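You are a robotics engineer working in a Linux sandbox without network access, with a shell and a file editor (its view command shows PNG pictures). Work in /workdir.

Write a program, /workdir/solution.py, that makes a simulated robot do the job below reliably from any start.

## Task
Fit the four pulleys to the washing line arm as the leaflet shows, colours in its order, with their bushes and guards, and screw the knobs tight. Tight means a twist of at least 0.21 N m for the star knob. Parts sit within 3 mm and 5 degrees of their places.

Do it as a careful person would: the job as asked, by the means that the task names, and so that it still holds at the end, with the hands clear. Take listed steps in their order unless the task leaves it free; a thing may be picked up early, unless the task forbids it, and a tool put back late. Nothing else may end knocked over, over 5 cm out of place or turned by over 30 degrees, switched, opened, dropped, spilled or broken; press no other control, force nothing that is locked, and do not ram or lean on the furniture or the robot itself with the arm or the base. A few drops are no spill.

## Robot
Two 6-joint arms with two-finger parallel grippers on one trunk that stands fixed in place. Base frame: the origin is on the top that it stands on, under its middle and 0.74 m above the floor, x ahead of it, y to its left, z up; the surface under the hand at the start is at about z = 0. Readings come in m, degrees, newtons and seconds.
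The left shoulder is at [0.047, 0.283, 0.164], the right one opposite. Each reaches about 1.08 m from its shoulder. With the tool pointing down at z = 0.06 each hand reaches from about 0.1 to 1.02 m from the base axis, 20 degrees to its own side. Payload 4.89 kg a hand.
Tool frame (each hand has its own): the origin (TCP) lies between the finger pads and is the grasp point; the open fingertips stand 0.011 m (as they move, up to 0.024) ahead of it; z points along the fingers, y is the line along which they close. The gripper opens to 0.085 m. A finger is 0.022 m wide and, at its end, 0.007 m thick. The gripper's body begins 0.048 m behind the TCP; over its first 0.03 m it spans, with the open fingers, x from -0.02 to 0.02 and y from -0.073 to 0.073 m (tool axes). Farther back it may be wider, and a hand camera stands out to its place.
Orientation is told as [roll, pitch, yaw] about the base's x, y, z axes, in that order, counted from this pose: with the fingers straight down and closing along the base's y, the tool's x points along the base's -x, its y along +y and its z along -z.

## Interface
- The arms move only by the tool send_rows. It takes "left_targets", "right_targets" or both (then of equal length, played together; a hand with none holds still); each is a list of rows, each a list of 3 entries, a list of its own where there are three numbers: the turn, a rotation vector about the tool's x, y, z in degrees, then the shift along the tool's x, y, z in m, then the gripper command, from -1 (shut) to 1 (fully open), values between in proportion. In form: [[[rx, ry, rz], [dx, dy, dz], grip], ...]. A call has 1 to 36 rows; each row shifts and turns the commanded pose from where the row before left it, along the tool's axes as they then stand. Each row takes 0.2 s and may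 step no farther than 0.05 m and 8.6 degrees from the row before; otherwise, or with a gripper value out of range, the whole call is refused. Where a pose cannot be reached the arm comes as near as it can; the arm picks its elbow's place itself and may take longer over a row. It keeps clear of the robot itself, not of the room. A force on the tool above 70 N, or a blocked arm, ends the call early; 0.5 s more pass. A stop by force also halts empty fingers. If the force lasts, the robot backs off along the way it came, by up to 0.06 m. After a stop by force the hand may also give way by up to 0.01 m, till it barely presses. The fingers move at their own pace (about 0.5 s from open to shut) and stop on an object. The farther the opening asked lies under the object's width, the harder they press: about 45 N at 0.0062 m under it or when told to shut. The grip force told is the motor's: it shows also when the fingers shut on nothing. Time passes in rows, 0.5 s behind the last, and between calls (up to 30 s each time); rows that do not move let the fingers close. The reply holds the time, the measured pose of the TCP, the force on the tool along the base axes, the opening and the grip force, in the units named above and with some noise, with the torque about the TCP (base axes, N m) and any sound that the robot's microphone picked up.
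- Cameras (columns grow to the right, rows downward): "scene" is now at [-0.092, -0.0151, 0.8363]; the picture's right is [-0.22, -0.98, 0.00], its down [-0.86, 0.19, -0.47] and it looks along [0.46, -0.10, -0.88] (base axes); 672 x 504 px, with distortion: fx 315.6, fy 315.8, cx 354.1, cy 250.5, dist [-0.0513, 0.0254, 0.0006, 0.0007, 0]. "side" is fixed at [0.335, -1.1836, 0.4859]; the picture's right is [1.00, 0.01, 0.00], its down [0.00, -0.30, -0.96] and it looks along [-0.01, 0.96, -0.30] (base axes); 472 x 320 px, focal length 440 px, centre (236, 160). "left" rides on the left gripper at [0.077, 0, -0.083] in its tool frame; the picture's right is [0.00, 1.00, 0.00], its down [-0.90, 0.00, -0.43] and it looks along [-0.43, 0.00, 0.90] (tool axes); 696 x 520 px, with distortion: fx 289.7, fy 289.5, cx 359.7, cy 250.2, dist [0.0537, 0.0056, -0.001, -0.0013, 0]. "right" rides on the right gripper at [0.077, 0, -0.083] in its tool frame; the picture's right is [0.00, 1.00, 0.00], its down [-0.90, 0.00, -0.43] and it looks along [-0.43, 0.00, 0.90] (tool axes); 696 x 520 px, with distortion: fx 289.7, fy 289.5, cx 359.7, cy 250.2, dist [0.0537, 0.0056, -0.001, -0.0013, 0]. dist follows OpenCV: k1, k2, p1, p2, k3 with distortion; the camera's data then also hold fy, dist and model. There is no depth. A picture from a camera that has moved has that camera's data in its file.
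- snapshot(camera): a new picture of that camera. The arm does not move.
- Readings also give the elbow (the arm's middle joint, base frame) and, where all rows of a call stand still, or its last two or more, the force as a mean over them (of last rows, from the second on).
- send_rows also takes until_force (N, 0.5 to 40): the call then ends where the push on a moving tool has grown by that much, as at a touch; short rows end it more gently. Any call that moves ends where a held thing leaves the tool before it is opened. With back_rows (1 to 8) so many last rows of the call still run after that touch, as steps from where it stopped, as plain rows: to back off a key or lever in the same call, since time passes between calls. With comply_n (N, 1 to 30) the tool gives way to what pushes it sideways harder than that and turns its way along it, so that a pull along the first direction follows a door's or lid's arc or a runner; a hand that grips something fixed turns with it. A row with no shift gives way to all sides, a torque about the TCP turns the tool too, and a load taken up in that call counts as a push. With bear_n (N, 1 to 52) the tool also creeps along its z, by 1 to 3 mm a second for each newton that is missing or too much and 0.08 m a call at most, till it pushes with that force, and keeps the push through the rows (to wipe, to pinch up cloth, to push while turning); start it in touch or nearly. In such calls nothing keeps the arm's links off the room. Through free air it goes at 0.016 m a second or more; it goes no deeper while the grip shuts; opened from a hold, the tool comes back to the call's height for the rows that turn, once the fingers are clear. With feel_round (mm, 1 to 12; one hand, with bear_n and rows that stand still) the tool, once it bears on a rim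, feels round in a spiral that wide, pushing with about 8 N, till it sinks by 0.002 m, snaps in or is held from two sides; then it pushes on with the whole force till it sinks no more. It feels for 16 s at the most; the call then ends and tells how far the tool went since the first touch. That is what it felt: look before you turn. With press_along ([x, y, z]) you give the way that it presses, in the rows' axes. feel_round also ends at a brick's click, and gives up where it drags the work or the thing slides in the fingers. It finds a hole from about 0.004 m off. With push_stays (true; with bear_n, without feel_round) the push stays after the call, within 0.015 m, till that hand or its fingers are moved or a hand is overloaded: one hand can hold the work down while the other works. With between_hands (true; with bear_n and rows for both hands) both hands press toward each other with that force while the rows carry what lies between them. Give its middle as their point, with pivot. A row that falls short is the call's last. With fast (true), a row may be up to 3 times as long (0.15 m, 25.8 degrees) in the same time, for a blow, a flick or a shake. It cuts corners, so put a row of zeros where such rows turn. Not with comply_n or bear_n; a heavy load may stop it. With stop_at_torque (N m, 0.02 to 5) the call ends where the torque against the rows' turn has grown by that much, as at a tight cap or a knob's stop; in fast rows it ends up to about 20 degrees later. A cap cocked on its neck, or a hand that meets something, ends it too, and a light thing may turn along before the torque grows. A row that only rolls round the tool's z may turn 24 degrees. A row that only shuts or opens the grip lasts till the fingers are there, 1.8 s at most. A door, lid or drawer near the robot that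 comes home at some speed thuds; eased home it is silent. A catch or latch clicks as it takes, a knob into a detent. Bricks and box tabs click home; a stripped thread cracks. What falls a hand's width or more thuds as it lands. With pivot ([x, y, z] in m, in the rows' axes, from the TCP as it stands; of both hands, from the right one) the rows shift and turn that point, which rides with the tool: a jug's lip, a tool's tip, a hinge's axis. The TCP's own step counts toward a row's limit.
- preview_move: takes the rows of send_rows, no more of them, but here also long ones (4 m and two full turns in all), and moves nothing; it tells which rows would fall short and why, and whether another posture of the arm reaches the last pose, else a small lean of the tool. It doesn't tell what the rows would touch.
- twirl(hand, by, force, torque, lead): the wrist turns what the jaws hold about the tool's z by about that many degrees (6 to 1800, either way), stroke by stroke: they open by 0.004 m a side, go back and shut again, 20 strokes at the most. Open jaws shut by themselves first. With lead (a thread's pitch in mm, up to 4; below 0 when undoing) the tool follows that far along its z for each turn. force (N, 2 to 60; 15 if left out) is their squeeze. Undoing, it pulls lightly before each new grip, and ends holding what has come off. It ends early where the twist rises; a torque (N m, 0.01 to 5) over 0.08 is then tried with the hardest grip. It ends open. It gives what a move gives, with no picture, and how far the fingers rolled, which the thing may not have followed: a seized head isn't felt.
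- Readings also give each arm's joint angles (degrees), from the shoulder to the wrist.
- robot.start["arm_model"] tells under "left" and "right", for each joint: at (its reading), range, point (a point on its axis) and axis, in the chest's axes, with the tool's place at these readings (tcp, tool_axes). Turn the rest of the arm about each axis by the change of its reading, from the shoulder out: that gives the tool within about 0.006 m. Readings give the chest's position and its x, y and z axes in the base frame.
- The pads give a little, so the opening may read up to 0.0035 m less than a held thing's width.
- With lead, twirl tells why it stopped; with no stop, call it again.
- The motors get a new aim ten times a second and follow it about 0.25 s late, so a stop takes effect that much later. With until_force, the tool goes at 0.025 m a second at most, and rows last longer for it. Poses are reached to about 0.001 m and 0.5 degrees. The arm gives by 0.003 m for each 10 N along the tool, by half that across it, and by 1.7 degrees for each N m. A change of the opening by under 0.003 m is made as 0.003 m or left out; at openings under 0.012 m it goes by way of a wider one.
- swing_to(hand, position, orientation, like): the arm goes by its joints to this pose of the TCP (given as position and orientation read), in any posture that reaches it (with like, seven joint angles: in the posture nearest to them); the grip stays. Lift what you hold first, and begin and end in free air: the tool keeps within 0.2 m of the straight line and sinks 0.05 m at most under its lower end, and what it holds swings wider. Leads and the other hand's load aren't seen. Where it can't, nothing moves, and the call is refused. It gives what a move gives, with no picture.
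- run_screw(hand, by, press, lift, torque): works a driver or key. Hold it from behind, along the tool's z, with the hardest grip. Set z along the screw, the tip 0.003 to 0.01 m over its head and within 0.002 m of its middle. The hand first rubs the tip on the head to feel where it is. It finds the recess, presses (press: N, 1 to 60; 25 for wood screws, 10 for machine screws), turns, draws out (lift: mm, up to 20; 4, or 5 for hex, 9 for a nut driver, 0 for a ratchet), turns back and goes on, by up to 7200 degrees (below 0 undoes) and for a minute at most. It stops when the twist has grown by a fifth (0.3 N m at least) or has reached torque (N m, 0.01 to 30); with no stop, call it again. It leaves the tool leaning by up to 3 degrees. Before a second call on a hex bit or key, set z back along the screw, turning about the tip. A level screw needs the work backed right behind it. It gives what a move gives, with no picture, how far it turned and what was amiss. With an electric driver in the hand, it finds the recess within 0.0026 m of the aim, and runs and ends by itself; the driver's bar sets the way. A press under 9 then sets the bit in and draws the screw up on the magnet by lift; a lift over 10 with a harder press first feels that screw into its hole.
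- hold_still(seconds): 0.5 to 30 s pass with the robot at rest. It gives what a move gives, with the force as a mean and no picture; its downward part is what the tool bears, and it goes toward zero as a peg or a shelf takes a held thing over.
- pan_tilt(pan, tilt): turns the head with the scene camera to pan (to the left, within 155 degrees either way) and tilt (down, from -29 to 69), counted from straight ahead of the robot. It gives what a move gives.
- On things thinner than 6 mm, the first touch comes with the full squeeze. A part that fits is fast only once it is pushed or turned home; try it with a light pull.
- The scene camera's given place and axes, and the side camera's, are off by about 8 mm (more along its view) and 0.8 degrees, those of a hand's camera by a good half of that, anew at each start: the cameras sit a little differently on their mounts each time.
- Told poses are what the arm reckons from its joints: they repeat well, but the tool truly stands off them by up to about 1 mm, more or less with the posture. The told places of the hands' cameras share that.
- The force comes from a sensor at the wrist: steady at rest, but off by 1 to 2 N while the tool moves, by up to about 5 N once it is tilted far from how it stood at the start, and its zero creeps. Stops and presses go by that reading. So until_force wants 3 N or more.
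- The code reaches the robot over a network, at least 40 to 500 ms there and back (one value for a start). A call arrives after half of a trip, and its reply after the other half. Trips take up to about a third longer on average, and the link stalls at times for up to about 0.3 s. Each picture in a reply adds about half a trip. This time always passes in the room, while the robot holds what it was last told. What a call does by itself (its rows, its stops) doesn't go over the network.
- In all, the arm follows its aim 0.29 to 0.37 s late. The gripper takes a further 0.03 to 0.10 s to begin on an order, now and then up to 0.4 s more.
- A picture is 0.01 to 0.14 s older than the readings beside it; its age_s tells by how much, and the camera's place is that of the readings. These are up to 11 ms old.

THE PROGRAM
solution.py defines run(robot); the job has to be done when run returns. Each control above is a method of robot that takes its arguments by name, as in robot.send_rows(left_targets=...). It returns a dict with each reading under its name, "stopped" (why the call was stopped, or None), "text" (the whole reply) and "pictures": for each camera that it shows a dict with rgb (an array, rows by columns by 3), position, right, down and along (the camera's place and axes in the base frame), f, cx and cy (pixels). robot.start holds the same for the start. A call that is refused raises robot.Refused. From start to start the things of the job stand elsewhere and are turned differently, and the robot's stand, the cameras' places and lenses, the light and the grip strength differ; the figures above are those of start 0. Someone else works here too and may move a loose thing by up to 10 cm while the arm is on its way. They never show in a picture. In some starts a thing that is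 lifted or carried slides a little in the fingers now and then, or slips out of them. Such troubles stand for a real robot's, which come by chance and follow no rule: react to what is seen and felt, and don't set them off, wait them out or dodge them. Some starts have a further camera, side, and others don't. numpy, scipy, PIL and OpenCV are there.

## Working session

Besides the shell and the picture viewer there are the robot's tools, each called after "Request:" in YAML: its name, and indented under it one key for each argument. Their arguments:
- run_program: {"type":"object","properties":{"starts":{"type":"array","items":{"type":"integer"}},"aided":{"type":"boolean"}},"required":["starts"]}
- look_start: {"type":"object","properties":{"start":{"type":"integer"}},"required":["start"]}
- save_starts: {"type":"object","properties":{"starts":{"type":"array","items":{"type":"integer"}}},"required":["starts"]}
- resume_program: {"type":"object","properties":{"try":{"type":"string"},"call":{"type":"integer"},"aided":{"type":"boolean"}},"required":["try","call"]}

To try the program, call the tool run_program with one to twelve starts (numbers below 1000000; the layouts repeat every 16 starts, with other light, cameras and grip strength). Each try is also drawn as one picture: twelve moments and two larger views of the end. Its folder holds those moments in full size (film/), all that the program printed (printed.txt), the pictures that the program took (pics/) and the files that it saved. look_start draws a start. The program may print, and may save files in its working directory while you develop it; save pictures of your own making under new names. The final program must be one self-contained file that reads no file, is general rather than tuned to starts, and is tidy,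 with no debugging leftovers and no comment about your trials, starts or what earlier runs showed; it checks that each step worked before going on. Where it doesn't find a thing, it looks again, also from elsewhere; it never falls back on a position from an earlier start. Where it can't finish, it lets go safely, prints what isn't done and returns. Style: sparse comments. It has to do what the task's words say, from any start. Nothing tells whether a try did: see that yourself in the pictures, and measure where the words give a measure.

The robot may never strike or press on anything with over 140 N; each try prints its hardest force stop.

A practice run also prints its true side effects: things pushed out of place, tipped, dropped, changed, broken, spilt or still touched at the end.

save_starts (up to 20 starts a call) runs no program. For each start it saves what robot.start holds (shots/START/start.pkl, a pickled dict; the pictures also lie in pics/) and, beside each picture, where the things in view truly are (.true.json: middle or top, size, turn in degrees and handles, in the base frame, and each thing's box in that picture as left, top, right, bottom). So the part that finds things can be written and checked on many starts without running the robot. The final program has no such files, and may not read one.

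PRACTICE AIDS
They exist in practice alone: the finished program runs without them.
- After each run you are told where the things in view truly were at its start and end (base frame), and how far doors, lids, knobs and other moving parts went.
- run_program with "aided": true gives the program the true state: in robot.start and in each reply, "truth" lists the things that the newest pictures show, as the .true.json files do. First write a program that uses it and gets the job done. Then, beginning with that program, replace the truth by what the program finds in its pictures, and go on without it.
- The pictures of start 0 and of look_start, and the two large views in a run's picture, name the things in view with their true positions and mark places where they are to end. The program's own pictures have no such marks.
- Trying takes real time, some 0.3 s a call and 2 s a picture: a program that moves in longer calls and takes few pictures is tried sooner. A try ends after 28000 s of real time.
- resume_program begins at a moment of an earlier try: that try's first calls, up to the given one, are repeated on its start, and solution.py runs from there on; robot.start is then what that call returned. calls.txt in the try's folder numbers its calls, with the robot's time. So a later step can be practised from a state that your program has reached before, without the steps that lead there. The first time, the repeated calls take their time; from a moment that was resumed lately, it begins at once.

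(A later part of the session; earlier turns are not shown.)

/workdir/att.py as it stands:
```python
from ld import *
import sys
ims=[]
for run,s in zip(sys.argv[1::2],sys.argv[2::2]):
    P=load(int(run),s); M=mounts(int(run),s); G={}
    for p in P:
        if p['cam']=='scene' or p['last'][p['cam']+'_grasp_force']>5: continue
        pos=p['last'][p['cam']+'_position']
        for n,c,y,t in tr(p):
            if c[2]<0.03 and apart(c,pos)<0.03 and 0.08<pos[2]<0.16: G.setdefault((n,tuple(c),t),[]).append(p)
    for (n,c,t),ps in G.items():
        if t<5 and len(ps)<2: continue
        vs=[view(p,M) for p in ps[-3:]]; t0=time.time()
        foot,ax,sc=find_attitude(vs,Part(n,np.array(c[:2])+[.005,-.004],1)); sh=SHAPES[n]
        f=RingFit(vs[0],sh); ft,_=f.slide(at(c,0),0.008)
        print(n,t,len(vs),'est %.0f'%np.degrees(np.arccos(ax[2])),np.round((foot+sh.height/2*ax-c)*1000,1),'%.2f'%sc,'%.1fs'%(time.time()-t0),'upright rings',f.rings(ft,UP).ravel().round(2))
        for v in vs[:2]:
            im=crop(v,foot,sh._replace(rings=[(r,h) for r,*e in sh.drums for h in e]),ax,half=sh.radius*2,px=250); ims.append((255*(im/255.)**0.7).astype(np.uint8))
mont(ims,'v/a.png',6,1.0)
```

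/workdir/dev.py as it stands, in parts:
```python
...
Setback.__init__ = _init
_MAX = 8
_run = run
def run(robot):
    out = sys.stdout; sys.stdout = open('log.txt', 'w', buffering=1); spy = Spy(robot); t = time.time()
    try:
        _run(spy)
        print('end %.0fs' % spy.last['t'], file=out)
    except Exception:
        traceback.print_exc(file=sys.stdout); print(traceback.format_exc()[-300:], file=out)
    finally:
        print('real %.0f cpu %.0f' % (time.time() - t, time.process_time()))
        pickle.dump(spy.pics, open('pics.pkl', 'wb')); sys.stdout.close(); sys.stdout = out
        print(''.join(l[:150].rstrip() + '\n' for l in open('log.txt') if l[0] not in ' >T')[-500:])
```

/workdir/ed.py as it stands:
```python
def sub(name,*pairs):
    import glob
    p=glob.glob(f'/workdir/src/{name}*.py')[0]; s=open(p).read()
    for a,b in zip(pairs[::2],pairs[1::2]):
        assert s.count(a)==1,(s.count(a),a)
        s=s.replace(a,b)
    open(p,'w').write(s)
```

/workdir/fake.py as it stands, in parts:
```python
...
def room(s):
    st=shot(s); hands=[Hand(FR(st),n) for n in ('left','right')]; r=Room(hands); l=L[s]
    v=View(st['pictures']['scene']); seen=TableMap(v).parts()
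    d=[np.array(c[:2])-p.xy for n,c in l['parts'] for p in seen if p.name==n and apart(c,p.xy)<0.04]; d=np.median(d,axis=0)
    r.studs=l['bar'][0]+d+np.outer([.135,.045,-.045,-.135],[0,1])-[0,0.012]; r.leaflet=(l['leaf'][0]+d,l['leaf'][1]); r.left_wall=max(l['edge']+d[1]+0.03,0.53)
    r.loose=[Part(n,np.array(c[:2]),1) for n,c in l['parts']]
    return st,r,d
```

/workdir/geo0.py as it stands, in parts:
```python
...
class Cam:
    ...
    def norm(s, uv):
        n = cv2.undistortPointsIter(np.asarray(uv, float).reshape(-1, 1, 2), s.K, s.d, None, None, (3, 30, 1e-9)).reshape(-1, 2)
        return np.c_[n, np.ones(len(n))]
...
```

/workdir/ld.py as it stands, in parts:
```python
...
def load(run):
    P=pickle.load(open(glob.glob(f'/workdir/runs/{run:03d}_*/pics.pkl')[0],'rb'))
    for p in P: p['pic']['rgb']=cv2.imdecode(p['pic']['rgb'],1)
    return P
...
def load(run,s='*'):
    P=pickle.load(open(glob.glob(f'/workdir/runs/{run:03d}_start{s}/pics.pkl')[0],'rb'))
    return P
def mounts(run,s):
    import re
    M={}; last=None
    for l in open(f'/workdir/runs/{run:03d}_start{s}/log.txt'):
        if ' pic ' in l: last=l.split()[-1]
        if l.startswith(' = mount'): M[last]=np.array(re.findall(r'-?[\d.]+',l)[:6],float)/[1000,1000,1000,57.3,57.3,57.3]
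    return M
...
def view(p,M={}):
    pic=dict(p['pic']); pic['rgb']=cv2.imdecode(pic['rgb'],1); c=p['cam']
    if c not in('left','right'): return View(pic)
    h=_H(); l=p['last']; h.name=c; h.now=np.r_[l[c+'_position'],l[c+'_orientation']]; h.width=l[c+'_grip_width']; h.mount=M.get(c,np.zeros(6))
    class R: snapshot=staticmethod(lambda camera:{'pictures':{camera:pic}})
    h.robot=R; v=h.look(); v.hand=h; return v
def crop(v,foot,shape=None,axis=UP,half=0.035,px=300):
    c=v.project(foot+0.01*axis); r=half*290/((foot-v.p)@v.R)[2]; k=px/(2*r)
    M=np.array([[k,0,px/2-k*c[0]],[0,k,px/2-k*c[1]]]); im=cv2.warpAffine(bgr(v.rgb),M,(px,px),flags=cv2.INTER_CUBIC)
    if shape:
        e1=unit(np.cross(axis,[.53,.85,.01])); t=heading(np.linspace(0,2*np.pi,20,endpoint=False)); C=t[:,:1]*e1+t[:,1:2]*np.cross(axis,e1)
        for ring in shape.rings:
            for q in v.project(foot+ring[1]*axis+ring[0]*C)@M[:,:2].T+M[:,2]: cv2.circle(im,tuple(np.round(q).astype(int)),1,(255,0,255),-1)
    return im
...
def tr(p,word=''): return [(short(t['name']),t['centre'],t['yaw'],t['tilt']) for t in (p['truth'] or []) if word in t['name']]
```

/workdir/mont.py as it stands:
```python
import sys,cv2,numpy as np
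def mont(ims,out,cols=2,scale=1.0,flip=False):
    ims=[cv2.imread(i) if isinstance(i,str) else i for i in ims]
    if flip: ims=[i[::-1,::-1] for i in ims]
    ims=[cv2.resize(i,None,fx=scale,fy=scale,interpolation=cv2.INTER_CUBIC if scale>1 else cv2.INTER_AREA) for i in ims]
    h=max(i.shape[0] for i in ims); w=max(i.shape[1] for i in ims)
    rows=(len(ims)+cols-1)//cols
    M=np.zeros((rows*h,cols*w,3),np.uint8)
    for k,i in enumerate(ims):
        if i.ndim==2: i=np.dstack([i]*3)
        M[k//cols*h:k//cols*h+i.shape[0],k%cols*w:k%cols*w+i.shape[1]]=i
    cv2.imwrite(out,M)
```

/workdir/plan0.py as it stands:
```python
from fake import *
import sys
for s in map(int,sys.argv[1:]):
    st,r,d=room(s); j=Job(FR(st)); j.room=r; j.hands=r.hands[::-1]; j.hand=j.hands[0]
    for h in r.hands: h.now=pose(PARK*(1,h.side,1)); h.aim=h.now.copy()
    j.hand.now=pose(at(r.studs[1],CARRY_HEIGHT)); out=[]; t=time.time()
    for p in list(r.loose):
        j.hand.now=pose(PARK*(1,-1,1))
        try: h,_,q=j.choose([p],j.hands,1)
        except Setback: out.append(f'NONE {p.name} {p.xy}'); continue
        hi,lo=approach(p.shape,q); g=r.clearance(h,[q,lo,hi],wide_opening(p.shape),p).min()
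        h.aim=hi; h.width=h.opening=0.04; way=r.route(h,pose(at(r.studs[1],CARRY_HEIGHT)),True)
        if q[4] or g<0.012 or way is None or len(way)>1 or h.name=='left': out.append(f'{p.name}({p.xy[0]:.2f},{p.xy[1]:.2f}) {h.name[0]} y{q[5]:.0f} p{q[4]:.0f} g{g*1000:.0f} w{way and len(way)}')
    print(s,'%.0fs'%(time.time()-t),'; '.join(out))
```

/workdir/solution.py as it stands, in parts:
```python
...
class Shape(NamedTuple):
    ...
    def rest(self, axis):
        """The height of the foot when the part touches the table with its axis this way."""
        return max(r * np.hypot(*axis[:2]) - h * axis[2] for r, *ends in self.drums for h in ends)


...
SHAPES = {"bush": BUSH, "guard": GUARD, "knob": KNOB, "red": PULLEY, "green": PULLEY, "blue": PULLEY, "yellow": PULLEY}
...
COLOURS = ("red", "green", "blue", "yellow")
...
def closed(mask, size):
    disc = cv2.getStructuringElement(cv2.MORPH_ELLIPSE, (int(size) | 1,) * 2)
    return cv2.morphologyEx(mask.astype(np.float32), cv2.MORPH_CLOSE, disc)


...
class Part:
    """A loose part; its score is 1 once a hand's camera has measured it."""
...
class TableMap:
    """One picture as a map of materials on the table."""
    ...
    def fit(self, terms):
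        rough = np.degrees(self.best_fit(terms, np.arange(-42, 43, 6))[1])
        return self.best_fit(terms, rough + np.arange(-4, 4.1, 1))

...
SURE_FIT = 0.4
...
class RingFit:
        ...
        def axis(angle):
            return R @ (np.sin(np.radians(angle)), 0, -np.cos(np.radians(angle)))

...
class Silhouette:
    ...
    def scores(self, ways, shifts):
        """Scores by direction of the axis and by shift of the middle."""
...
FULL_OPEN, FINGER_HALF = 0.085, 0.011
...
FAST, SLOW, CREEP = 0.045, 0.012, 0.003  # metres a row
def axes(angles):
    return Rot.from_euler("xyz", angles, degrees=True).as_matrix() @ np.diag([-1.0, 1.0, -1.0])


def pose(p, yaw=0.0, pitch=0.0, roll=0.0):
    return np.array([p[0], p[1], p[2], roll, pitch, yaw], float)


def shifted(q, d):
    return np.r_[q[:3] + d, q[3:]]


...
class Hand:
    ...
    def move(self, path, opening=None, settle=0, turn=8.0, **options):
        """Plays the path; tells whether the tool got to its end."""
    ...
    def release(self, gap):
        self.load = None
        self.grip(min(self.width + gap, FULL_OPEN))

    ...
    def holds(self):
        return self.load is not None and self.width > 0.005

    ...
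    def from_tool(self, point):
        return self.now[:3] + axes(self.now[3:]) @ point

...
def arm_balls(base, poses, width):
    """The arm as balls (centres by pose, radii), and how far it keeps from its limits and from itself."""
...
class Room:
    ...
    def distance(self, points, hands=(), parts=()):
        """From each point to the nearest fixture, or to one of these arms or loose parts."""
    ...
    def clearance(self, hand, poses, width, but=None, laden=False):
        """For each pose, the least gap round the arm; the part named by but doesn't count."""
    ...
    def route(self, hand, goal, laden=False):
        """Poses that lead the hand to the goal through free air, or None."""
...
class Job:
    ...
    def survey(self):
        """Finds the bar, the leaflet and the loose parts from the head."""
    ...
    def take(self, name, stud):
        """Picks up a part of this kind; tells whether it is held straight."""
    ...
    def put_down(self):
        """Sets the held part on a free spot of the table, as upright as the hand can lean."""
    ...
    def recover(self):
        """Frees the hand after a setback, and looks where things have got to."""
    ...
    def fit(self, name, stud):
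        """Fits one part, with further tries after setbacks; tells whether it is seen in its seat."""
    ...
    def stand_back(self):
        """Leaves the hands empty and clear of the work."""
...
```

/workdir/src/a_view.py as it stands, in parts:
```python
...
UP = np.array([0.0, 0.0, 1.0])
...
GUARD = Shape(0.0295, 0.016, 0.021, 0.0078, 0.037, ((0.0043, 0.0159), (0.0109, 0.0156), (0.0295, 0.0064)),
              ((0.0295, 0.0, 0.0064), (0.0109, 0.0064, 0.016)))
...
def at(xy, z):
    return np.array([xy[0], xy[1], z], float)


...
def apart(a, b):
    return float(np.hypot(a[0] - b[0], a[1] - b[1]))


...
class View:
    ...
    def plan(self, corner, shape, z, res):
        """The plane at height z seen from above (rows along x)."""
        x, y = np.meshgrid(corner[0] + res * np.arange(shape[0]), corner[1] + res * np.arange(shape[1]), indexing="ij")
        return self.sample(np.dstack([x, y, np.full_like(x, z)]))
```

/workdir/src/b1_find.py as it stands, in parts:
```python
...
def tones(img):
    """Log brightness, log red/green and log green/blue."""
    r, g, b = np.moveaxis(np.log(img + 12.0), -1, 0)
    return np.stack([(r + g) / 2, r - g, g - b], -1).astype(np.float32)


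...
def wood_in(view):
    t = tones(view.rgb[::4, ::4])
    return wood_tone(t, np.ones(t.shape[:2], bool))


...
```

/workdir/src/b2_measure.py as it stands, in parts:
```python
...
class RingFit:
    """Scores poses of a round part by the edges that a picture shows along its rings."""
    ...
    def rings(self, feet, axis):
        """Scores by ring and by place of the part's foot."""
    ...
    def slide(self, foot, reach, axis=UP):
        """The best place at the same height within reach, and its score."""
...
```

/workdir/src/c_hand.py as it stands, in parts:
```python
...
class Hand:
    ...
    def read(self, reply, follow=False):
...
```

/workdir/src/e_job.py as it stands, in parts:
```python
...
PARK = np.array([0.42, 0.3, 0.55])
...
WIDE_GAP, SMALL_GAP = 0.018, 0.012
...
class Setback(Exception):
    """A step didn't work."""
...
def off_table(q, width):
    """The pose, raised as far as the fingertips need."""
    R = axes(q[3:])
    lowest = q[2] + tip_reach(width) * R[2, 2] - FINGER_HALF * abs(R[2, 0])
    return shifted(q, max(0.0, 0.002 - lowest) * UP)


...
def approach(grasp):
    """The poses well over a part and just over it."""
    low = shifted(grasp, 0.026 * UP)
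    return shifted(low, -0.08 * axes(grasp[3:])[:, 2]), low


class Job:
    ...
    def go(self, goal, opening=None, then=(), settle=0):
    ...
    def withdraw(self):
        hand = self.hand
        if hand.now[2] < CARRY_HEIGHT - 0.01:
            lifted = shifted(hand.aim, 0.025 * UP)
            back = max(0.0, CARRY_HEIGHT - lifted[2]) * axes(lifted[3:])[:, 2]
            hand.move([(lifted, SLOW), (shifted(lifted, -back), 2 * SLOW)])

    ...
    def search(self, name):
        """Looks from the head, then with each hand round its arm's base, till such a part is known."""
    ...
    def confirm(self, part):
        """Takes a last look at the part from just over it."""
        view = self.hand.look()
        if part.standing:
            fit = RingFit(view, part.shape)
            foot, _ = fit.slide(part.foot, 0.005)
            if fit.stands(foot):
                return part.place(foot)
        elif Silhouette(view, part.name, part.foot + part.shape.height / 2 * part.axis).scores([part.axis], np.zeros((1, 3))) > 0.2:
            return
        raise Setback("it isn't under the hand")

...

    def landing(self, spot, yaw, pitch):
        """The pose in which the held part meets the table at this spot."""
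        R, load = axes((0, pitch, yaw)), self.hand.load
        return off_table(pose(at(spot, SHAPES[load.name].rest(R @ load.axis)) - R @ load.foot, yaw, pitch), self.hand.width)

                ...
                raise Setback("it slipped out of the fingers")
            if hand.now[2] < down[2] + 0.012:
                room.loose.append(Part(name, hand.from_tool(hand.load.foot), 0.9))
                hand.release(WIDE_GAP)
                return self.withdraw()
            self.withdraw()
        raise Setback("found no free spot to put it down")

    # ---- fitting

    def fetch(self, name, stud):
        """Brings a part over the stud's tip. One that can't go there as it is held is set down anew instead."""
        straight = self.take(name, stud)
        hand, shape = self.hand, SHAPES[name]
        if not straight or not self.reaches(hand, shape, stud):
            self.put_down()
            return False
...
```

```bash
cd /workdir && cat > t.py <<'E'
from ld import *
ims=[]
P=load(10,1); M=mounts(10,1); v=view(P[54],M)
img,_=v.plan((.521-.025,-.541-.025),(26,26),.012,.002); t=tones(cv2.GaussianBlur(img,(0,0),.7))-wood_in(v)
print(t[13,2:14].T.round(2)); print(t[2:24:2,12].T.round(2))
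for s in (1,2,3,6):
  P=load(10,s); M=mounts(10,s); k=0
  for p in P:
    for t in tr(p,'guard'):
        pos=p['last'][p['cam']+'_position'] if p['cam']!='scene' else None
        if pos and t[3]>100 and apart(t[1],pos)<.05 and .08<pos[2]<.15 and t[1][2]<.02:
            v=view(p,M); f=RingFit(v,GUARD); k+=1
            print(s,[f.rings(f.slide(at(t[1],z),.008)[0],UP).ravel().round(2) for z in (0,.009)])
            if k==2: ims.append(crop(v,at(t[1],0),half=.045,px=300))
mont([(255*(im/255.)**0.9).astype(np.uint8) for im in ims],'v/a.png',4,1.0)
E
python t.py
```

```text
[[-0.15 -0.23 -0.41 -0.82 -1.14 -0.93 -0.43 -0.31 -0.59 -1.11 -1.49 -1.4 ]
 [-0.01 -0.01 -0.01 -0.01 -0.04  0.01  0.04  0.07  0.09  0.1   0.09  0.09]
 [-0.01 -0.03 -0.06 -0.1  -0.18  0.01  0.3   0.52  0.62  0.52  0.31  0.4 ]]
[[-0.43 -0.81 -1.15 -0.74 -0.31 -1.41 -1.04 -0.26 -0.6  -0.49 -0.33]
 [ 0.02 -0.09 -0.15 -0.01  0.05  0.09  0.11  0.06  0.05  0.03  0.04]
 [-0.05 -0.24 -0.32  0.27  0.54  0.43  0.51  0.52  0.21 -0.    0.02]]
1 [array([0.83, 0.02, 0.53]), array([ 0.83, -0.  ,  0.56])]
1 [array([0.8 , 0.02, 0.47]), array([0.2 , 0.14, 0.63])]
1 [array([0.88, 0.01, 0.48]), array([ 0.73, -0.01,  0.52])]
2 [array([ 0.82, -0.02,  0.56]), array([ 0.83, -0.01,  0.58])]
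2 [array([0.89, 0.03, 0.5 ]), array([0.42, 0.08, 0.59])]
2 [array([ 0.85, -0.01,  0.47]), array([0.05, 0.14, 0.73])]
3 [array([0.85, 0.  , 0.54]), array([ 0.85, -0.  ,  0.55])]
3 [array([ 0.83, -0.  ,  0.45]), array([0.18, 0.14, 0.73])]
3 [array([0.89, 0.02, 0.52]), array([0.91, 0.03, 0.57])]
6 [array([ 0.85, -0.02,  0.52]), array([ 0.84, -0.01,  0.55])]
6 [array([ 0.9 , -0.01,  0.48]), array([ 0.79, -0.03,  0.53])]
6 [array([0.89, 0.  , 0.56]), array([ 0.81, -0.  ,  0.53])]
```

View /workdir/v/a.png

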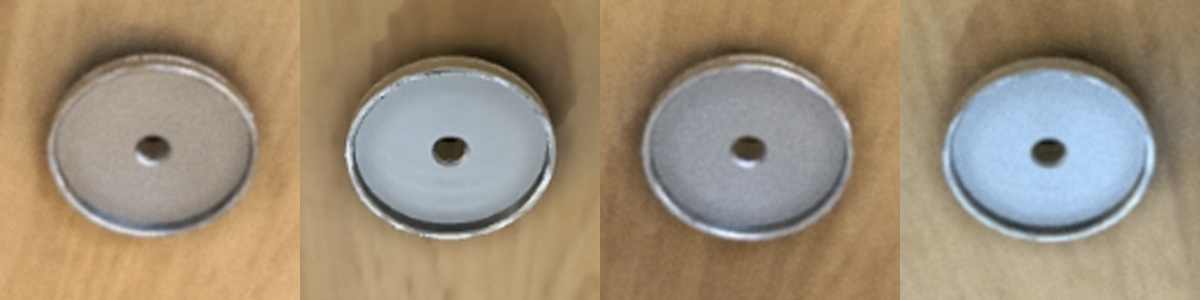

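```bash
cd /workdir && python - <<'E'
from ed import sub
sub('b1_','''        brass = closed(self.masks["bush"], 5)  # bridges the glint
        collar = brass * closed(self.masks["knob"], 15)  # an upturned knob shows its brass collar
        self.masks.update(bush=brass - collar, knob=np.maximum(self.masks["knob"], collar))
''','''        self.masks["bush"] = closed(self.masks["bush"], 5)  # bridges the glint on the brass
''','''    def parts(self):
        """Whatever looks like a loose part."""''','''    def parts(self, brass="bush"):
        """Whatever looks like a loose part; brass names what a small yellow patch is taken for."""''',
'Part(name, self.corner + ij','Part(brass if name == "bush" else name, self.corner + ij')
sub('b2_','rings[-1, 0] > 0.6 * SURE_FIT','rings[1:].min() > 0.6 * SURE_FIT',
'''    foot = at(middle, lift[way, shift] if lift[way, shift] > 0.004 else 0)
    rings = np.mean([RingFit(view, shape).slide(foot, 0.002)[1] for view in views])
    if axis[2] > (0.5 if rings > 1.2 * SURE_FIT else 0.985):
        return foot, UP, scores[way, shift]
    return middle - shape.height / 2 * axis, axis, scores[way, shift]
''','''    fits = [RingFit(view, shape) for view in views]

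    def rings(foot, axis):
        return np.mean([fit.rings(fit.slide(foot, 0.002, axis)[0], axis) for fit in fits], axis=0)[1:].min()

    foot, score = middle - shape.height / 2 * axis, scores[way, shift]
    level = at(middle, lift[way, shift] if lift[way, shift] > 0.004 else 0)
    if axis[2] > 0.5 and rings(level, UP) > SURE_FIT:
        return level, UP, score
    if shape is GUARD and axis[2] > 0.5 and rings(foot, axis) < 0.5 * SURE_FIT:  # the same outline, but no boss on top
        return foot + shape.drums[0][2] * axis, -axis, score
    return (level, UP, score) if axis[2] > 0.985 else (foot, axis, score)
''','- 10 * (abs(lift','- 20 * (abs(lift')
sub('d_','span - 0.14','span - 0.16')
sub('e_','''        seen, sure = list(filter(in_sight, table.parts())), []''','''        fitted = sum(self.room.stacks, [])
        brass = "bush" if fitted.count("bush") < 4 else "knob" if "yellow" in fitted else "yellow"
        seen, sure = list(filter(in_sight, table.parts(brass))), []''','if score < 0.45:','if score < 0.35:',
'''        if hand.load and not hand.holds():
            self.fallen.add(hand.load.name)
            hand.release(FULL_OPEN)
''','''        if hand.load:
            self.fallen.add(hand.load.name)
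            if not hand.holds():
                hand.load = None
''','foot[2] - taken.foot[2] > 0.005','foot[2] - taken.foot[2] > 0.0035',
'''                brought = brought or (self.hand.load is not None and apart(self.hand.now, self.room.studs[stud]) < 0.03)
''','''                lost = self.hand.load is not None and not self.hand.holds()
                brought = brought or (lost and apart(self.hand.now, self.room.studs[stud]) < 0.03)
''')
E
sed -i 's/approach(p.shape,q)/approach(q)/; s/wide_opening(p.shape)/p.width+WIDE_GAP/; s/if q\[4\] or g<0.012 or way is None or len(way)>1 or h.name==.left.:/if g<0.007 or way is None:/' plan0.py; (python plan0.py 0 1 2 3 & python plan0.py 4 5 6 7 & python plan0.py 8 9 10 11 & python plan0.py 12 13 14 15; wait) 2>&1 | sort -n;  python att.py 10 2 10 3 10 1| cut -c1-40 | tr '\n' ';'
cat > exp5.py <<'E'


def run(robot):
    global righting_pitch, _MAX
    _MAX = 14
    job = Job(robot); job.survey(); room = job.room
    rnd = np.random.default_rng(int(robot.start['pictures']['scene']['f'] * 1000))
    rp, choose, parts = righting_pitch, job.choose, TableMap.parts
    for name, target in (('bush', 180), (str(rnd.choice(COLOURS)), 90), ('guard', 0), ('knob', int(rnd.choice([90, 180, 180, 45])))):
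        job.choose = choose
        righting_pitch = lambda axis: (rp(axis) + target + 180) % 360 - 180
        todo, others = -(-target // 90), None
        for attempt in range(5 * (todo > 0)):
            try:
                job.take(name, 1)
                if others is None:
                    others = [p.xy for p in room.loose]
                    job.choose = lambda parts, hands, stud: choose([p for p in parts if all(apart(p.xy, o) > 0.03 for o in others)] or parts, hands, stud)
                    if name == 'knob':
                        TableMap.parts = lambda s, b: [Part('knob', p.xy, p.score) if p.name == 'bush' and all(apart(p.xy, o) > 0.03 for o in others) else p for p in parts(s)]
                job.put_down(); job.fallen.add(name); todo -= 1
                if not todo: break
            except Setback as e:
                print(e); job.recover()
        if target:
            print('DUMP', name, target, [t['tilt'] for t in robot.snapshot(camera=job.hand.name)['truth'] if name in t['name'] and t['tilt'] > 5])
        print('FIT', name, job.fit(name, 1))
    job.stand_back()
E
cat src/*.py exp5.py dev.py > solution.py; python -c "import solution"
```

```text
0 3s bush(0.53,0.00) r y0 p0 g5 w1
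1 5s 
2 4s 
3 3s 
4 3s 
5 6s 
6 3s 
7 4s 
8 4s 
9 5s 
10 3s 
11 5s 
12 4s 
13 5s 
14 4s 
15 5s bush(0.48,-0.21) r y0 p0 g6 w1
bush 107 3 est 106 [ 0.6 -0.4 -0.4] 0.84;bush 0 3 est 0 [0.2 0.  0. ] 0.96 3.3s u;blue 180 3 est 0 [-1.  -1.6 -0.5] 0.71 1;guard 180 3 est 165 [ 0.8  0.4 -0.9] 0.7;guard 0 3 est 0 [ 0.6 -0.4  0. ] 0.81 3.;knob 0 3 est 0 [ 1.  -0.8 -0.5] 0.79 3.5;bush 0 2 est 0 [-0.6 -0.8  0. ] 0.93 2.4;bush 106 3 est 107 [ 0.2  0.4 -0.8] 0.72;bush 0 3 est 0 [ 0.2 -0.4  0. ] 0.95 3.3;guard 180 3 est 178 [ 0.6 -0.4  1.2] 0.9;guard 0 3 est 0 [1.  0.4 0. ] 0.86 3.2s ;knob 0 3 est 0 [ 0.6 -0.4 -0.5] 0.81 3.2;knob 0 3 est 0 [ 0.2 -0.8 -0.5] 0.84 3.2;bush 106 3 est 106 [-0.6  0.  -1.2] 0.80;bush 0 3 est 0 [ 0.2 -0.8  0. ] 0.93 3.3;guard 180 3 est 178 [-0.6 -0.8  0. ] 0.8;guard 0 3 est 0 [-1.  -0.4  0. ] 0.83 3.;knob 0 3 est 0 [ 0.2 -2.8 -0.5] 0.81 3.1;
```

Request:
run_program:
  starts: [10,11,12,13,14,15]
  aided: true

```text
start 10: the program ran to its end; ended at 200 s after 89 calls; force stops 0; side effects: line pulley3 is still touched; picture: runs/011_start10/film.png
truly, at the start (base frame, m): brass bush middle [0.428, 0.194, 0.011], turned 41.0 degrees; green pulley middle [0.257, 0.277, 0.009], turned 52.0 degrees; line guard middle [0.293, -0.273, 0.008], turned -179.0 degrees; brass bush middle [0.383, 0.077, 0.011], turned -93.0 degrees; red pulley middle [0.466, -0.066, 0.009], turned -9.0 degrees; line guard middle [0.334, -0.446, 0.008], turned -25.0 degrees; brass bush middle [0.49, -0.179, 0.011], turned -74.0 degrees; blue pulley middle [0.105, 0.007, 0.009], turned -163.0 degrees; line guard middle [0.187, -0.075, 0.008], turned -13.0 degrees; brass bush middle [0.389, -0.136, 0.011], turned 157.0 degrees; yellow pulley middle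 [0.437, 0.335, 0.009], turned 143.0 degrees; line guard middle [0.458, -0.36, 0.008], turned -87.0 degrees; star knob middle [0.247, 0.1, 0.01], turned -68.0 degrees; star knob middle [0.101, -0.109, 0.01], turned -146.0 degrees; star knob middle [0.374, -0.329, 0.01], turned 34.0 degrees; star knob middle [0.371, -0.081, 0.01], turned 71.0 degrees
truly, at the end (base frame, m): brass bush middle [0.428, 0.194, 0.011], turned 41.0 degrees; green pulley middle [0.257, 0.277, 0.009], turned 52.0 degrees; line guard middle [0.293, -0.273, 0.008], turned -179.0 degrees; brass bush middle [0.305, 0.01, 0.031], turned -18.0 degrees; red pulley middle [0.466, -0.066, 0.009], turned -9.0 degrees; line guard middle [0.334, -0.446, 0.008], turned -25.0 degrees; brass bush middle [0.49, -0.179, 0.011], turned -74.0 degrees; blue pulley middle [0.105, 0.007, 0.009], turned -163.0 degrees; line guard middle [0.187, -0.075, 0.008], turned -13.0 degrees; brass bush middle [0.389, -0.136, 0.011], turned 157.0 degrees; yellow pulley middle [0.436, 0.333, 0.111], turned 143.0 degrees; line guard middle [0.458, -0.36, 0.008], turned -87.0 degrees; star knob middle [0.247, 0.1, 0.01], turned -68.0 degrees; star knob middle [0.101, -0.109, 0.01], turned -146.0 degrees; star knob middle [0.374, -0.329, 0.01], turned 34.0 degrees; star knob middle [0.371, -0.081, 0.01], turned 71.0 degrees
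n.py", line 1302, in recover
    return self.put_down()
           ~~~~~~~~~~~~~^^
  File "solution.py", line 1442, in g
    r = f(self, *a, **k)
  File "solution.py", line 1195, in put_down
    raise Setback("found no free spot to put it down")
<run_path>.Setback: found no free spot to put it down

DUMP bush 180 []
FIT bush True
found no free spot to put it down
<run_path>.Setback: found no free spot to put it down

During handling of the above exception, another exception occurred:

<run_path>.Setback: found no free spot to put it down
real 178 cpu 27

start 11: the program ran to its end; ended at 840 s after 313 calls; force stops 0; side effects: none; picture: runs/011_start11/film.png
truly, at the start (base frame, m): brass bush middle [0.423, -0.164, 0.011], turned 133.0 degrees; green pulley middle [0.106, 0.136, 0.009], turned -81.0 degrees; line guard middle [0.45, -0.236, 0.008], turned 98.0 degrees; brass bush middle [0.352, 0.265, 0.011], turned 27.0 degrees; red pulley middle [0.24, 0.193, 0.009], turned -130.0 degrees; line guard middle [0.136, -0.275, 0.008], turned 135.0 degrees; brass bush middle [0.222, -0.097, 0.011], turned 90.0 degrees; blue pulley middle [0.445, 0.019, 0.009], turned 10.0 degrees; line guard middle [0.248, -0.622, 0.008], turned -93.0 degrees; brass bush middle [0.128, 0.066, 0.011], turned 100.0 degrees; yellow pulley middle [0.203, -0.025, 0.009], turned 0.0 degrees; line guard middle [0.368, -0.521, 0.008], turned 180.0 degrees; star knob middle [0.203, -0.176, 0.01], turned 151.0 degrees; star knob middle [0.466, -0.063, 0.01], turned 138.0 degrees; star knob middle [0.376, -0.236, 0.01], turned -132.0 degrees; star knob middle [0.503, -0.322, 0.01], turned 151.0 degrees
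truly, at the end (base frame, m): 
end 840s
DUMP bush 180 [180]
FIT bush False
DUMP green 90 []
FIT green True
FIT guard True
DUMP knob 90 []
FIT knob True
real 720 cpu 97

start 12: the program ran to its end; ended at 1515 s after 659 calls; force stops 0; side effects: none; picture: runs/011_start12/film.png
truly, at the start (base frame, m): brass bush middle [0.385, 0.133, 0.011], turned -73.0 degrees; green pulley middle [0.339, 0.502, 0.009], turned 171.0 degrees; line guard middle [0.359, -0.233, 0.008], turned -124.0 degrees; brass bush middle [0.443, 0.419, 0.011], turned -13.0 degrees; red pulley middle [0.204, 0.304, 0.009], turned -2.0 degrees; line guard middle [0.098, -0.276, 0.008], turned 66.0 degrees; brass bush middle [0.487, 0.108, 0.011], turned 37.0 degrees; blue pulley middle [0.432, 0.302, 0.009], turned -90.0 degrees; line guard middle [0.107, -0.104, 0.008], turned -123.0 degrees; brass bush middle [0.434, 0.126, 0.011], turned -178.0 degrees; yellow pulley middle [0.32, 0.398, 0.009], turned 82.0 degrees; line guard middle [0.157, 0.042, 0.008], turned -104.0 degrees; star knob middle [0.464, -0.17, 0.01], turned -53.0 degrees; star knob middle [0.26, -0.272, 0.01], turned 7.0 degrees; star knob middle [0.203, 0.141, 0.01], turned 6.0 degrees; star knob middle [0.254, -0.035, 0.01], turned -154.0 degrees
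truly, at the end (base frame, m): 
end 1515s
re it was seen
yellow pulley for stud 2: it didn't come up with the hand
FIT yellow False
guard for stud 2: it didn't come up with the hand
guard for stud 2: the arm stopped on its way (stopped in row 4 (right hand): the held thing left the tool; the commanded pose is now the measured one)
guard for stud 2: it didn't come up with the hand
guard for stud 2: it didn't come up with the hand
guard for stud 2: it isn't seen in its seat
FIT guard True
DUMP knob 180 []
FIT knob False
real 1338 cpu 220

start 13: the program ran to its end; ended at 743 s after 338 calls; force stops 0; side effects: none; picture: runs/011_start13/film.png
truly, at the start (base frame, m): brass bush middle [0.406, -0.075, 0.011], turned -56.0 degrees; green pulley middle [0.18, -0.099, 0.009], turned 97.0 degrees; line guard middle [0.264, -0.359, 0.008], turned 127.0 degrees; brass bush middle [0.062, -0.067, 0.011], turned 171.0 degrees; red pulley middle [0.356, 0.229, 0.009], turned 100.0 degrees; line guard middle [0.3, -0.475, 0.008], turned 2.0 degrees; brass bush middle [0.375, 0.289, 0.011], turned -79.0 degrees; blue pulley middle [0.417, 0.087, 0.009], turned 172.0 degrees; line guard middle [0.443, -0.356, 0.008], turned -78.0 degrees; brass bush middle [0.232, -0.186, 0.011], turned 16.0 degrees; yellow pulley middle [0.592, 0.159, 0.009], turned 173.0 degrees; line guard middle [0.408, -0.522, 0.008], turned 177.0 degrees; star knob middle [0.393, -0.215, 0.01], turned -26.0 degrees; star knob middle [0.045, -0.256, 0.01], turned 82.0 degrees; star knob middle [0.423, -0.131, 0.01], turned -122.0 degrees; star knob middle [0.223, -0.278, 0.01], turned 92.0 degrees
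truly, at the end (base frame, m): brass bush middle [0.406, -0.075, 0.011], turned -56.0 degrees; green pulley middle [0.18, -0.099, 0.009], turned 97.0 degrees; line guard middle [0.264, -0.359, 0.008], turned 127.0 degrees; brass bush middle [0.182, 0.073, 0.01], turned 57.0 degrees; red pulley middle [0.474, 0.231, 0.026], turned -50.0 degrees; line guard middle [0.3, -0.475, 0.008], turned 2.0 degrees; brass bush middle [0.305, -0.09, 0.031], turned -152.0 degrees; blue pulley middle [0.417, 0.087, 0.009], turned 172.0 degrees; line guard middle [0.305, -0.089, 0.045], turned -33.0 degrees; brass bush middle [0.232, -0.186, 0.011], turned 16.0 degrees; yellow pulley middle [0.592, 0.159, 0.009], turned 173.0 degrees; line guard middle [0.408, -0.522, 0.008], turned 177.0 degrees; star knob middle [0.305, -0.09, 0.063], turned 70.0 degrees; star knob middle [0.045, -0.256, 0.01], turned 82.0 degrees; star knob middle [0.423, -0.131, 0.01], turned -122.0 degrees; star knob middle [0.223, -0.278, 0.01], turned 92.0 degrees
end 744s
DUMP bush 180 [107]
bush for stud 2: it didn't come up with the hand
FIT bush True
DUMP red 90 [90]
FIT red False
FIT guard True
DUMP knob 45 []
FIT knob True
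real 680 cpu 81

start 14: the program ran to its end; ended at 1255 s after 492 calls; force stops 0; side effects: none; picture: runs/011_start14/film.png
truly, at the start (base frame, m): brass bush middle [0.431, 0.097, 0.011], turned 138.0 degrees; green pulley middle [0.164, 0.026, 0.009], turned -19.0 degrees; line guard middle [0.391, -0.215, 0.008], turned 82.0 degrees; brass bush middle [0.402, -0.073, 0.011], turned -2.0 degrees; red pulley middle [0.376, 0.287, 0.009], turned -65.0 degrees; line guard middle [0.174, -0.237, 0.008], turned 14.0 degrees; brass bush middle [0.44, 0.241, 0.011], turned -90.0 degrees; blue pulley middle [0.323, 0.451, 0.009], turned -35.0 degrees; line guard middle [0.405, -0.004, 0.008], turned -120.0 degrees; brass bush middle [0.496, 0.014, 0.011], turned 25.0 degrees; yellow pulley middle [0.088, 0.157, 0.009], turned -166.0 degrees; line guard middle [0.178, -0.339, 0.008], turned -48.0 degrees; star knob middle [0.499, -0.041, 0.01], turned 60.0 degrees; star knob middle [0.243, -0.061, 0.01], turned -61.0 degrees; star knob middle [0.235, 0.095, 0.01], turned 158.0 degrees; star knob middle [0.365, -0.384, 0.01], turned 64.0 degrees
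truly, at the end (base frame, m): brass bush middle [0.431, 0.097, 0.011], turned 138.0 degrees; green pulley middle [0.164, 0.026, 0.009], turned -19.0 degrees; line guard middle [0.305, 0.01, 0.039], turned 109.0 degrees; brass bush middle [0.164, -0.116, 0.011], turned 114.0 degrees; red pulley middle [0.376, 0.287, 0.009], turned -65.0 degrees; line guard middle [0.174, -0.237, 0.008], turned 14.0 degrees; brass bush middle [0.44, 0.241, 0.011], turned -90.0 degrees; blue pulley middle [0.323, 0.451, 0.009], turned -35.0 degrees; line guard middle [0.305, 0.01, 0.028], turned -149.0 degrees; brass bush middle [0.496, 0.014, 0.011], turned 25.0 degrees; yellow pulley middle [0.156, 0.137, 0.026], turned 10.0 degrees; line guard middle [0.178, -0.339, 0.008], turned -48.0 degrees; star knob middle [0.499, -0.041, 0.01], turned 60.0 degrees; star knob middle [0.193, -0.066, 0.01], turned -56.0 degrees; star knob middle [0.305, 0.01, 0.062], turned 3.0 degrees; star knob middle [0.365, -0.384, 0.01], turned 64.0 degrees
end 1255s
it isn't where it was seen
DUMP bush 180 [180]
FIT bush False
DUMP yellow 90 [90]
yellow pulley for stud 2: it isn't where it was seen
FIT yellow False
guard for stud 2: it isn't seen in its seat
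FIT guard True
the fingers didn't get it
DUMP knob 45 []
FIT knob True
real 1054 cpu 136

start 15: the program ran to its end; ended at 1135 s after 472 calls; force stops 0; side effects: none; picture: runs/011_start15/film.png
truly, at the start (base frame, m): brass bush middle [0.353, 0.381, 0.011], turned -115.0 degrees; green pulley middle [0.159, 0.087, 0.009], turned -91.0 degrees; line guard middle [0.318, -0.38, 0.008], turned -24.0 degrees; brass bush middle [0.295, 0.003, 0.011], turned -90.0 degrees; red pulley middle [0.247, 0.322, 0.009], turned -25.0 degrees; line guard middle [0.111, -0.157, 0.008], turned 104.0 degrees; brass bush middle [0.421, 0.112, 0.011], turned -71.0 degrees; blue pulley middle [0.132, 0.261, 0.009], turned -126.0 degrees; line guard middle [0.206, -0.453, 0.008], turned -86.0 degrees; brass bush middle [0.476, -0.206, 0.011], turned 7.0 degrees; yellow pulley middle [0.402, 0.295, 0.009], turned 158.0 degrees; line guard middle [0.374, -0.249, 0.008], turned -38.0 degrees; star knob middle [0.137, 0.008, 0.01], turned -50.0 degrees; star knob middle [0.321, 0.121, 0.01], turned -47.0 degrees; star knob middle [0.185, -0.273, 0.01], turned -24.0 degrees; star knob middle [0.358, -0.112, 0.01], turned -16.0 degrees
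truly, at the end (base frame, m): 
end 1135s
it isn't under the hand
DUMP bush 180 [180]
FIT bush False
DUMP red 90 []
red pulley for stud 2: it isn't where it was seen
red pulley for stud 2: the arm stopped on its way (stopped in row 5 (right hand): the held thing left the tool; the commanded pose is now the measured
FIT red False
guard for stud 2: it isn't seen in its seat
guard for stud 2: what was taken for it looks different from near by
FIT guard True
DUMP knob 45 []
FIT knob True
real 984 cpu 127
```

```bash
cd /workdir && cat > an.py <<'E'
from ld import *
import sys,re
run=int(sys.argv[1])
for s in sys.argv[2:]:
    P=load(run,s); L=open(f'runs/{run:03d}_start{s}/log.txt').read().split('\n'); k=0; out=[]; takes=0
    for i,l in enumerate(L):
        m=re.search(r' pic (\d+)',l)
        if m: k=int(m[1])
        takes+=bool(re.search(r'until_force.: 6',l))
        if l.startswith(' = attitude'):
            n=l.split()[2]; x=np.array(re.findall(r'-?[\d.]+',l),float)
            T=[t for p in P[k-2:k+1] for t in tr(p,n) if apart(t[1],x[1:3]/1000)<.03]
            out.append('%s %s>%d/%.1f'%(n[:2],T[-1][3] if T else '?',x[4],x[5])+('' if x[0]==3 else ' v%d'%x[0]))
        if 'left the tool' in l and l[0]==' ': out.append('SLIP@%d%s'%(takes,re.search(r'\[.*?\]',l)[0]))
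        elif l and l[0] not in ' >' and not l.startswith(('real','FIT','Trace','During','<')) and 'come up' not in l and 'left the tool' not in l: out.append('!'+l.split(': ')[-1][:22])
    print(s,'takes',takes,'; '.join(out))
E
python an.py 11 10 11 12 13 14 15
```

```text
10 takes 4 bu 0>0/1.0; !DUMP bush 180 []; bu 0>0/1.0; ye 0>0/1.0; !found no free spot to 
11 takes 17 bu 106>109/0.8; !DUMP bush 180 [180]; bu 180>178/1.0; bu 180>180/1.0; bu 180>176/1.0; bu ?>180/1.0; bu 180>180/1.0; bu 180>180/1.0; bu 180>180/1.0; bu 180>180/1.0; bu 180>180/1.1; bu ?>180/1.0; !DUMP green 90 []; gr ?>0/0.9; kn ?>0/0.5; !DUMP knob 90 []; kn ?>0/0.8
12 takes 41 SLIP@1[421.0, 413.8, 81.3]; bu 0>0/0.9; bu 107>108/0.8; !DUMP bush 180 [180]; bu 180>180/1.0; bu ?>180/0.8; bu 180>180/0.8; bu ?>180/0.8; bu ?>180/0.8; bu 180>178/1.0; bu 180>180/0.8; bu ?>180/1.0; bu 180>180/0.8; bu ?>180/0.8; ye 0>0/1.0; !DUMP yellow 90 [90]; !it isn't where it was ; ye 90>90/0.7; ye 90>87/0.7; ye 90>90/0.5; ye 90>91/0.8; ye 90>88/0.8; SLIP@19[449.0, 397.2, 141.7]; ye 0>0/1.0; ye 90>90/0.5; ye 90>91/0.8; ye 90>88/0.8; SLIP@24[160.0, 38.2, 106.2]; gu 0>0/0.8; SLIP@25[191.2, -14.5, 136.7]; gu ?>0/0.8; SLIP@26[360.6, -231.8, 87.2]; gu ?>0/0.8; SLIP@27[357.7, -229.9, 86.4]; gu ?>0/0.8; !it isn't seen in its s; gu ?>0/0.8; kn ?>93/0.6; !DUMP knob 180 []; kn ?>170/0.5; kn ?>169/0.5; kn ?>172/0.5; kn ?>169/0.6; kn ?>167/0.5; kn ?>167/0.5; kn ?>171/0.6 v2; kn ?>173/0.5; kn ?>172/0.5; kn ?>171/0.5
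13 takes 19 bu 107>109/0.7; !DUMP bush 180 [107]; bu 107>106/0.7; bu 107>104/0.7; SLIP@4[170.4, 58.0, 133.3]; bu 0>0/0.9; re 0>0/0.9; !DUMP red 90 [90]; re 90>89/0.5; re 90>91/0.5; re 90>95/0.5; re 90>89/0.5; re 90>91/0.5; re 90>89/0.4; re 90>91/0.5; re 90>91/0.5; re 90>95/0.5; re 90>91/0.5; !DUMP knob 45 []; kn 0>0/0.8
14 takes 27 !it isn't where it was ; bu 106>106/0.8; !DUMP bush 180 [180]; bu 180>176/1.1; bu 180>176/1.1; bu ?>180/1.0; bu 180>176/1.1; bu 180>180/1.1; bu 180>180/1.1; bu ?>180/1.1; bu 180>176/1.1; bu ?>176/1.1; bu 180>176/1.1; !DUMP yellow 90 [90]; ye 90>90/0.8; !it isn't where it was ; ye 90>88/0.6; ye 90>90/0.7; ye 90>90/0.7; ye 90>87/0.7; ye 90>92/0.7; ye 90>91/0.7; ye 90>87/0.7; ye 90>90/0.7; !it isn't seen in its s; !the fingers didn't get; !DUMP knob 45 []; kn 0>0/0.8
15 takes 26 !it isn't under the han; bu 107>109/0.7; !DUMP bush 180 [180]; bu 180>180/1.0; bu ?>180/1.1; bu 180>180/1.1; bu 180>180/1.0; bu ?>180/1.0; bu ?>180/1.0; bu ?>180/1.0; bu 180>180/1.0; bu 180>178/1.0; bu 180>178/1.0; re ?>0/0.9; !DUMP red 90 []; !it isn't where it was ; re ?>91/0.6; re ?>92/0.7; re ?>90/0.7; re ?>92/0.7; SLIP@17[370.8, 187.9, 70.1]; re ?>0/0.9; re ?>90/0.5; re ?>88/0.6; re ?>91/0.7; re ?>93/0.5; !it isn't seen in its s; gu ?>67/0.2; !what was taken for it ; !DUMP knob 45 []; kn ?>0/0.7
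```

```bash
cd /workdir; grep -B5 -A8 "isn't under" runs/011_start15/log.txt | grep -v observe | cut -c1-150 | head -9; grep -B5 "fingers didn't" runs/011_start14/log.txt | cut -c1-150; grep -B4 -m1 "no free spot" runs/011_start10/log.txt | cut -c1-150; grep -A32 "> screw" runs/011_start13/log.txt | cut -c1-175 | tail -14; cat > t.py <<'E'
from ld import *
import re
L=open('runs/011_start15/log.txt').read().split("isn't under")[0]; k=int(re.findall(r' pic (\d+)',L)[-1])
P=load(11,15); M=mounts(11,15); v=view(P[k],M); print([t for t in tr(P[k],'bush') if apart(t[1],v.hand.now)<.15],[t for t in tr(P[k-1],'bush') if apart(t[1],v.hand.now)<.15])
E
python t.py
```

```text
  #31 pic 14 right
 = examine bush(476,-205)
  #32 72s send_ r  [468.4, -204.7, 57.9] [-0.2, -35.2, 0.2] F [0.1, 0.8, 0.8] Mz -0.08 w31.5 0.1 
  #33 pic 15 right
it isn't under the hand
> recover ()
  #34 74s send_ r  [438.5, -204.8, 125.2] [-0.1, -35.2, 0.2] F [0.5, 0.7, 0.8] Mz -0.09 w31.5 0.1 
  #35 76s send_ r  [438.7, -204.7, 199.7] [-0.2, -35.0, 0.2] F [-0.2, 0.6, 0.5] Mz -0.09 w85.1 0.1 
  #36 pic 16 right
  #437 1084s send_ l  [238.5, -58.8, 55.4] [0.3, 0.1, -0.2] F [-0.5, -0.2, 0.0] Mz 0.0 w48.1 0.0 
  #438 pic 131 left
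  #439 1087s send_ l {'until_force': 6} [241.8, -61.4, 28.3] [0.3, 0.1, -0.2] F [-0.3, -0.4, 1.1] Mz 0.0 w48.1 0.2 
  #440 1088s send_ l  [241.8, -61.4, 28.3] [0.3, 0.1, -0.2] F [-0.5, -0.5, 1.4] Mz -0.01 w0.0 25.2 
  #441 1090s send_ l  [241.8, -61.4, 28.3] [0.3, 0.1, -0.2] F [-0.8, -0.3, 1.3] Mz -0.01 w48.1 0.2 
the fingers didn't get it
  #88 198s send_ r  [436.7, 335.5, 23.2] [-0.1, -0.1, 0.2] F [-0.3, 0.2, 0.1] Mz 0.04 w51.6 24.3 
  #89 200s send_ r  [435.8, 333.3, 125.8] [-0.1, -0.1, 0.2] F [-0.2, -0.1, -0.6] Mz 0.0 w51.6 24.4 
 = take True
> put_down ()
found no free spot to put it down
  #328 702s send_ r  [304.4, -89.5, 83.5] [-0.5, 0.2, 170.0] F [0.8, 0.1, 0.2] Mz 0.02 w41.6 0.0 
  #329 708s send_ r {'stop_at_torque': 0.08} [304.6, -90.6, 82.2] [0.2, 0.3, -130.1] F [3.1, -3.2, 0.4] Mz 0.04 w31.5 17.7 
  #330 712s send_ r  [304.0, -89.7, 81.7] [-0.6, 0.0, 170.2] F [0.8, 0.3, -0.1] Mz 0.04 w42.1 0.0 
  #331 717s send_ r {'stop_at_torque': 0.08} [304.5, -90.8, 80.6] [0.3, 0.4, -130.3] F [2.1, -3.0, 0.0] Mz 0.05 w31.5 17.9 
  #332 721s send_ r  [303.7, -89.4, 81.1] [-0.5, 0.3, 170.1] F [0.6, 0.6, 0.0] Mz 0.02 w42.8 0.1 
  #333 726s send_ r {'stop_at_torque': 0.08} [304.4, -89.5, 79.4] [0.4, -0.1, -43.9] F [-2.5, 4.8, -0.2] Mz 0.03 w31.3 16.8 {'stopped': 'row 12: the torque grew by the amount 
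  #334 738s twirl r {'by': 720, 'force': 20, 'torque': 0.3, 'lead': 1.25} [304.7, -89.1, 79.2] [0.2, -0.2, -62.1] F [0.2, -0.3, -0.6] Mz 0.03 w46.7 0.2 {'stopped': 'the twist 
  #335 739s send_ r  [304.4, -89.0, 110.7] [0.2, -0.2, -62.1] F [0.4, -0.4, -0.9] Mz 0.0 w46.7 0.0 
  #336 pic 93 right
 = rise ([304.9 -89.9 53.3], 0.6241)
  #337 741s send_ r  [304.2, -89.3, 135.6] [0.2, -0.2, -62.1] F [0.2, -0.3, -1.1] Mz 0.03 w46.7 0.0 
FIT knob True
  #338 744s send_ r  [419.4, -299.7, 549.5] [0.2, 0.0, 0.1] F [0.5, 0.7, -0.2] Mz 0.02 w46.7 0.0 
real 680 cpu 81
[('bush', [0.473, -0.156, 0.011], 6.0, 0)] [('bush', [0.476, -0.206, 0.011], 7.0, 0)]
```

```bash
cd /workdir && python - <<'E'
from ed import sub
p='src/e_job.py'; s=open(p).read()
a=s.index('    def landing(self'); b=s.index('    # ---- fitting')
s=s[:a]+'''    def landings(self):
        """Yields poses that set the held part on free spots of the table, as upright as the hand can lean."""
        hand, room, load = self.hand, self.room, self.hand.load
        shape, opening = SHAPES[load.name], min(hand.width + WIDE_GAP, FULL_OPEN)

        def landing(spot, yaw, pitch):
            R = axes((0, pitch, yaw))
            return off_table(pose(at(spot, shape.rest(R @ load.axis)) - R @ load.foot, yaw, pitch), hand.width)

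        for steepest in np.linspace(np.clip(righting_pitch(load.axis), -60, 72), 0, 40):
            centres, radii, _ = arm_balls(hand.base, landing(PARK, 0, steepest), opening)
            if (centres[0, :, 2] - radii)[radii > 0.015].min() > 0.009:
                break
        spots = room.studs.mean(0) + np.mgrid[-0.14:0.22:0.02, -0.44:0.41:0.02].reshape(2, -1).T
        space = room.distance(np.c_[spots, np.full(len(spots), 0.01)], parts=room.loose)
        space = np.minimum(space, np.min([np.linalg.norm(spots - h.base[:2], axis=1) - 0.24 for h in self.hands], axis=0))
        order = np.argsort(0.1 * np.linalg.norm(spots - hand.now[:2], axis=1) - space.clip(0, 0.08))
        for pitch in steepest * np.array([1, 0.75, 0.5, 0]):
            tried = []
            for spot in spots[order][space[order] > shape.radius + 0.012]:
                if any(apart(spot, old) < 0.035 for old in tried):
                    continue
                tried.append(spot)
                downs = np.array([landing(spot, yaw, pitch) for yaw in range(-180, 181, 20)])
                gaps = room.clearance(hand, [q for down in downs for q in (down, *approach(down))], opening)
                down = min(downs[gaps.reshape(-1, 3).min(1) > 0.008], key=lambda q: abs(q[5] - hand.now[5]) + 0.5 * abs(q[5]), default=None)
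                if down is not None and room.route(hand, approach(down)[0], laden=True):
                    yield down

    def put_down(self):
        hand = self.hand
        for down in itertools.islice(self.landings(), 4):
            high, low = approach(down)
            self.go(high, then=[(low, 2 * SLOW)])
            hand.move([(shifted(down, -0.0015 * UP), 0.004)], until_force=5)
            if not hand.holds():
                raise Setback("it slipped out of the fingers")
            if hand.now[2] < down[2] + 0.012:
                self.room.loose.append(Part(hand.load.name, hand.from_tool(hand.load.foot), 0.9))
                hand.release(WIDE_GAP)
                return self.withdraw()
            self.withdraw()
        raise Setback("found no free spot to put it down")

'''+s[b:]
open(p,'w').write(s)
sub('e_','if score < 0.35:','if score < 0.3:','np.zeros((1, 3))) > 0.2:','np.zeros((1, 3))) > 0.12:')
s=open('exp5.py').read().replace("        print('FIT'","        righting_pitch = rp\n        print('FIT'"); open('exp5.py','w').write(s)
s=open('dev.py').read().replace('_MAX = 8','_MAX = 30').replace("l[:150]","l[:60]").replace("[-500:]","[-250:]").replace("""        print('end %.0fs' % spy.last['t'], file=out)""","""        print('end %.0fs' % spy.last['t'], file=out)
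        T = spy.snapshot(camera='scene').get('truth') or []
        print('z', [round(t['centre'][2] * 1000) for t in T], 'tilts', [t['tilt'] for t in T if t['tilt'] > 1], file=out)""")
open('dev.py','w').write(s)
E
cat src/*.py dev.py > solution.py; python -c "import solution"; cp src/*.py bak/v3/
```

```text
(no output)
```

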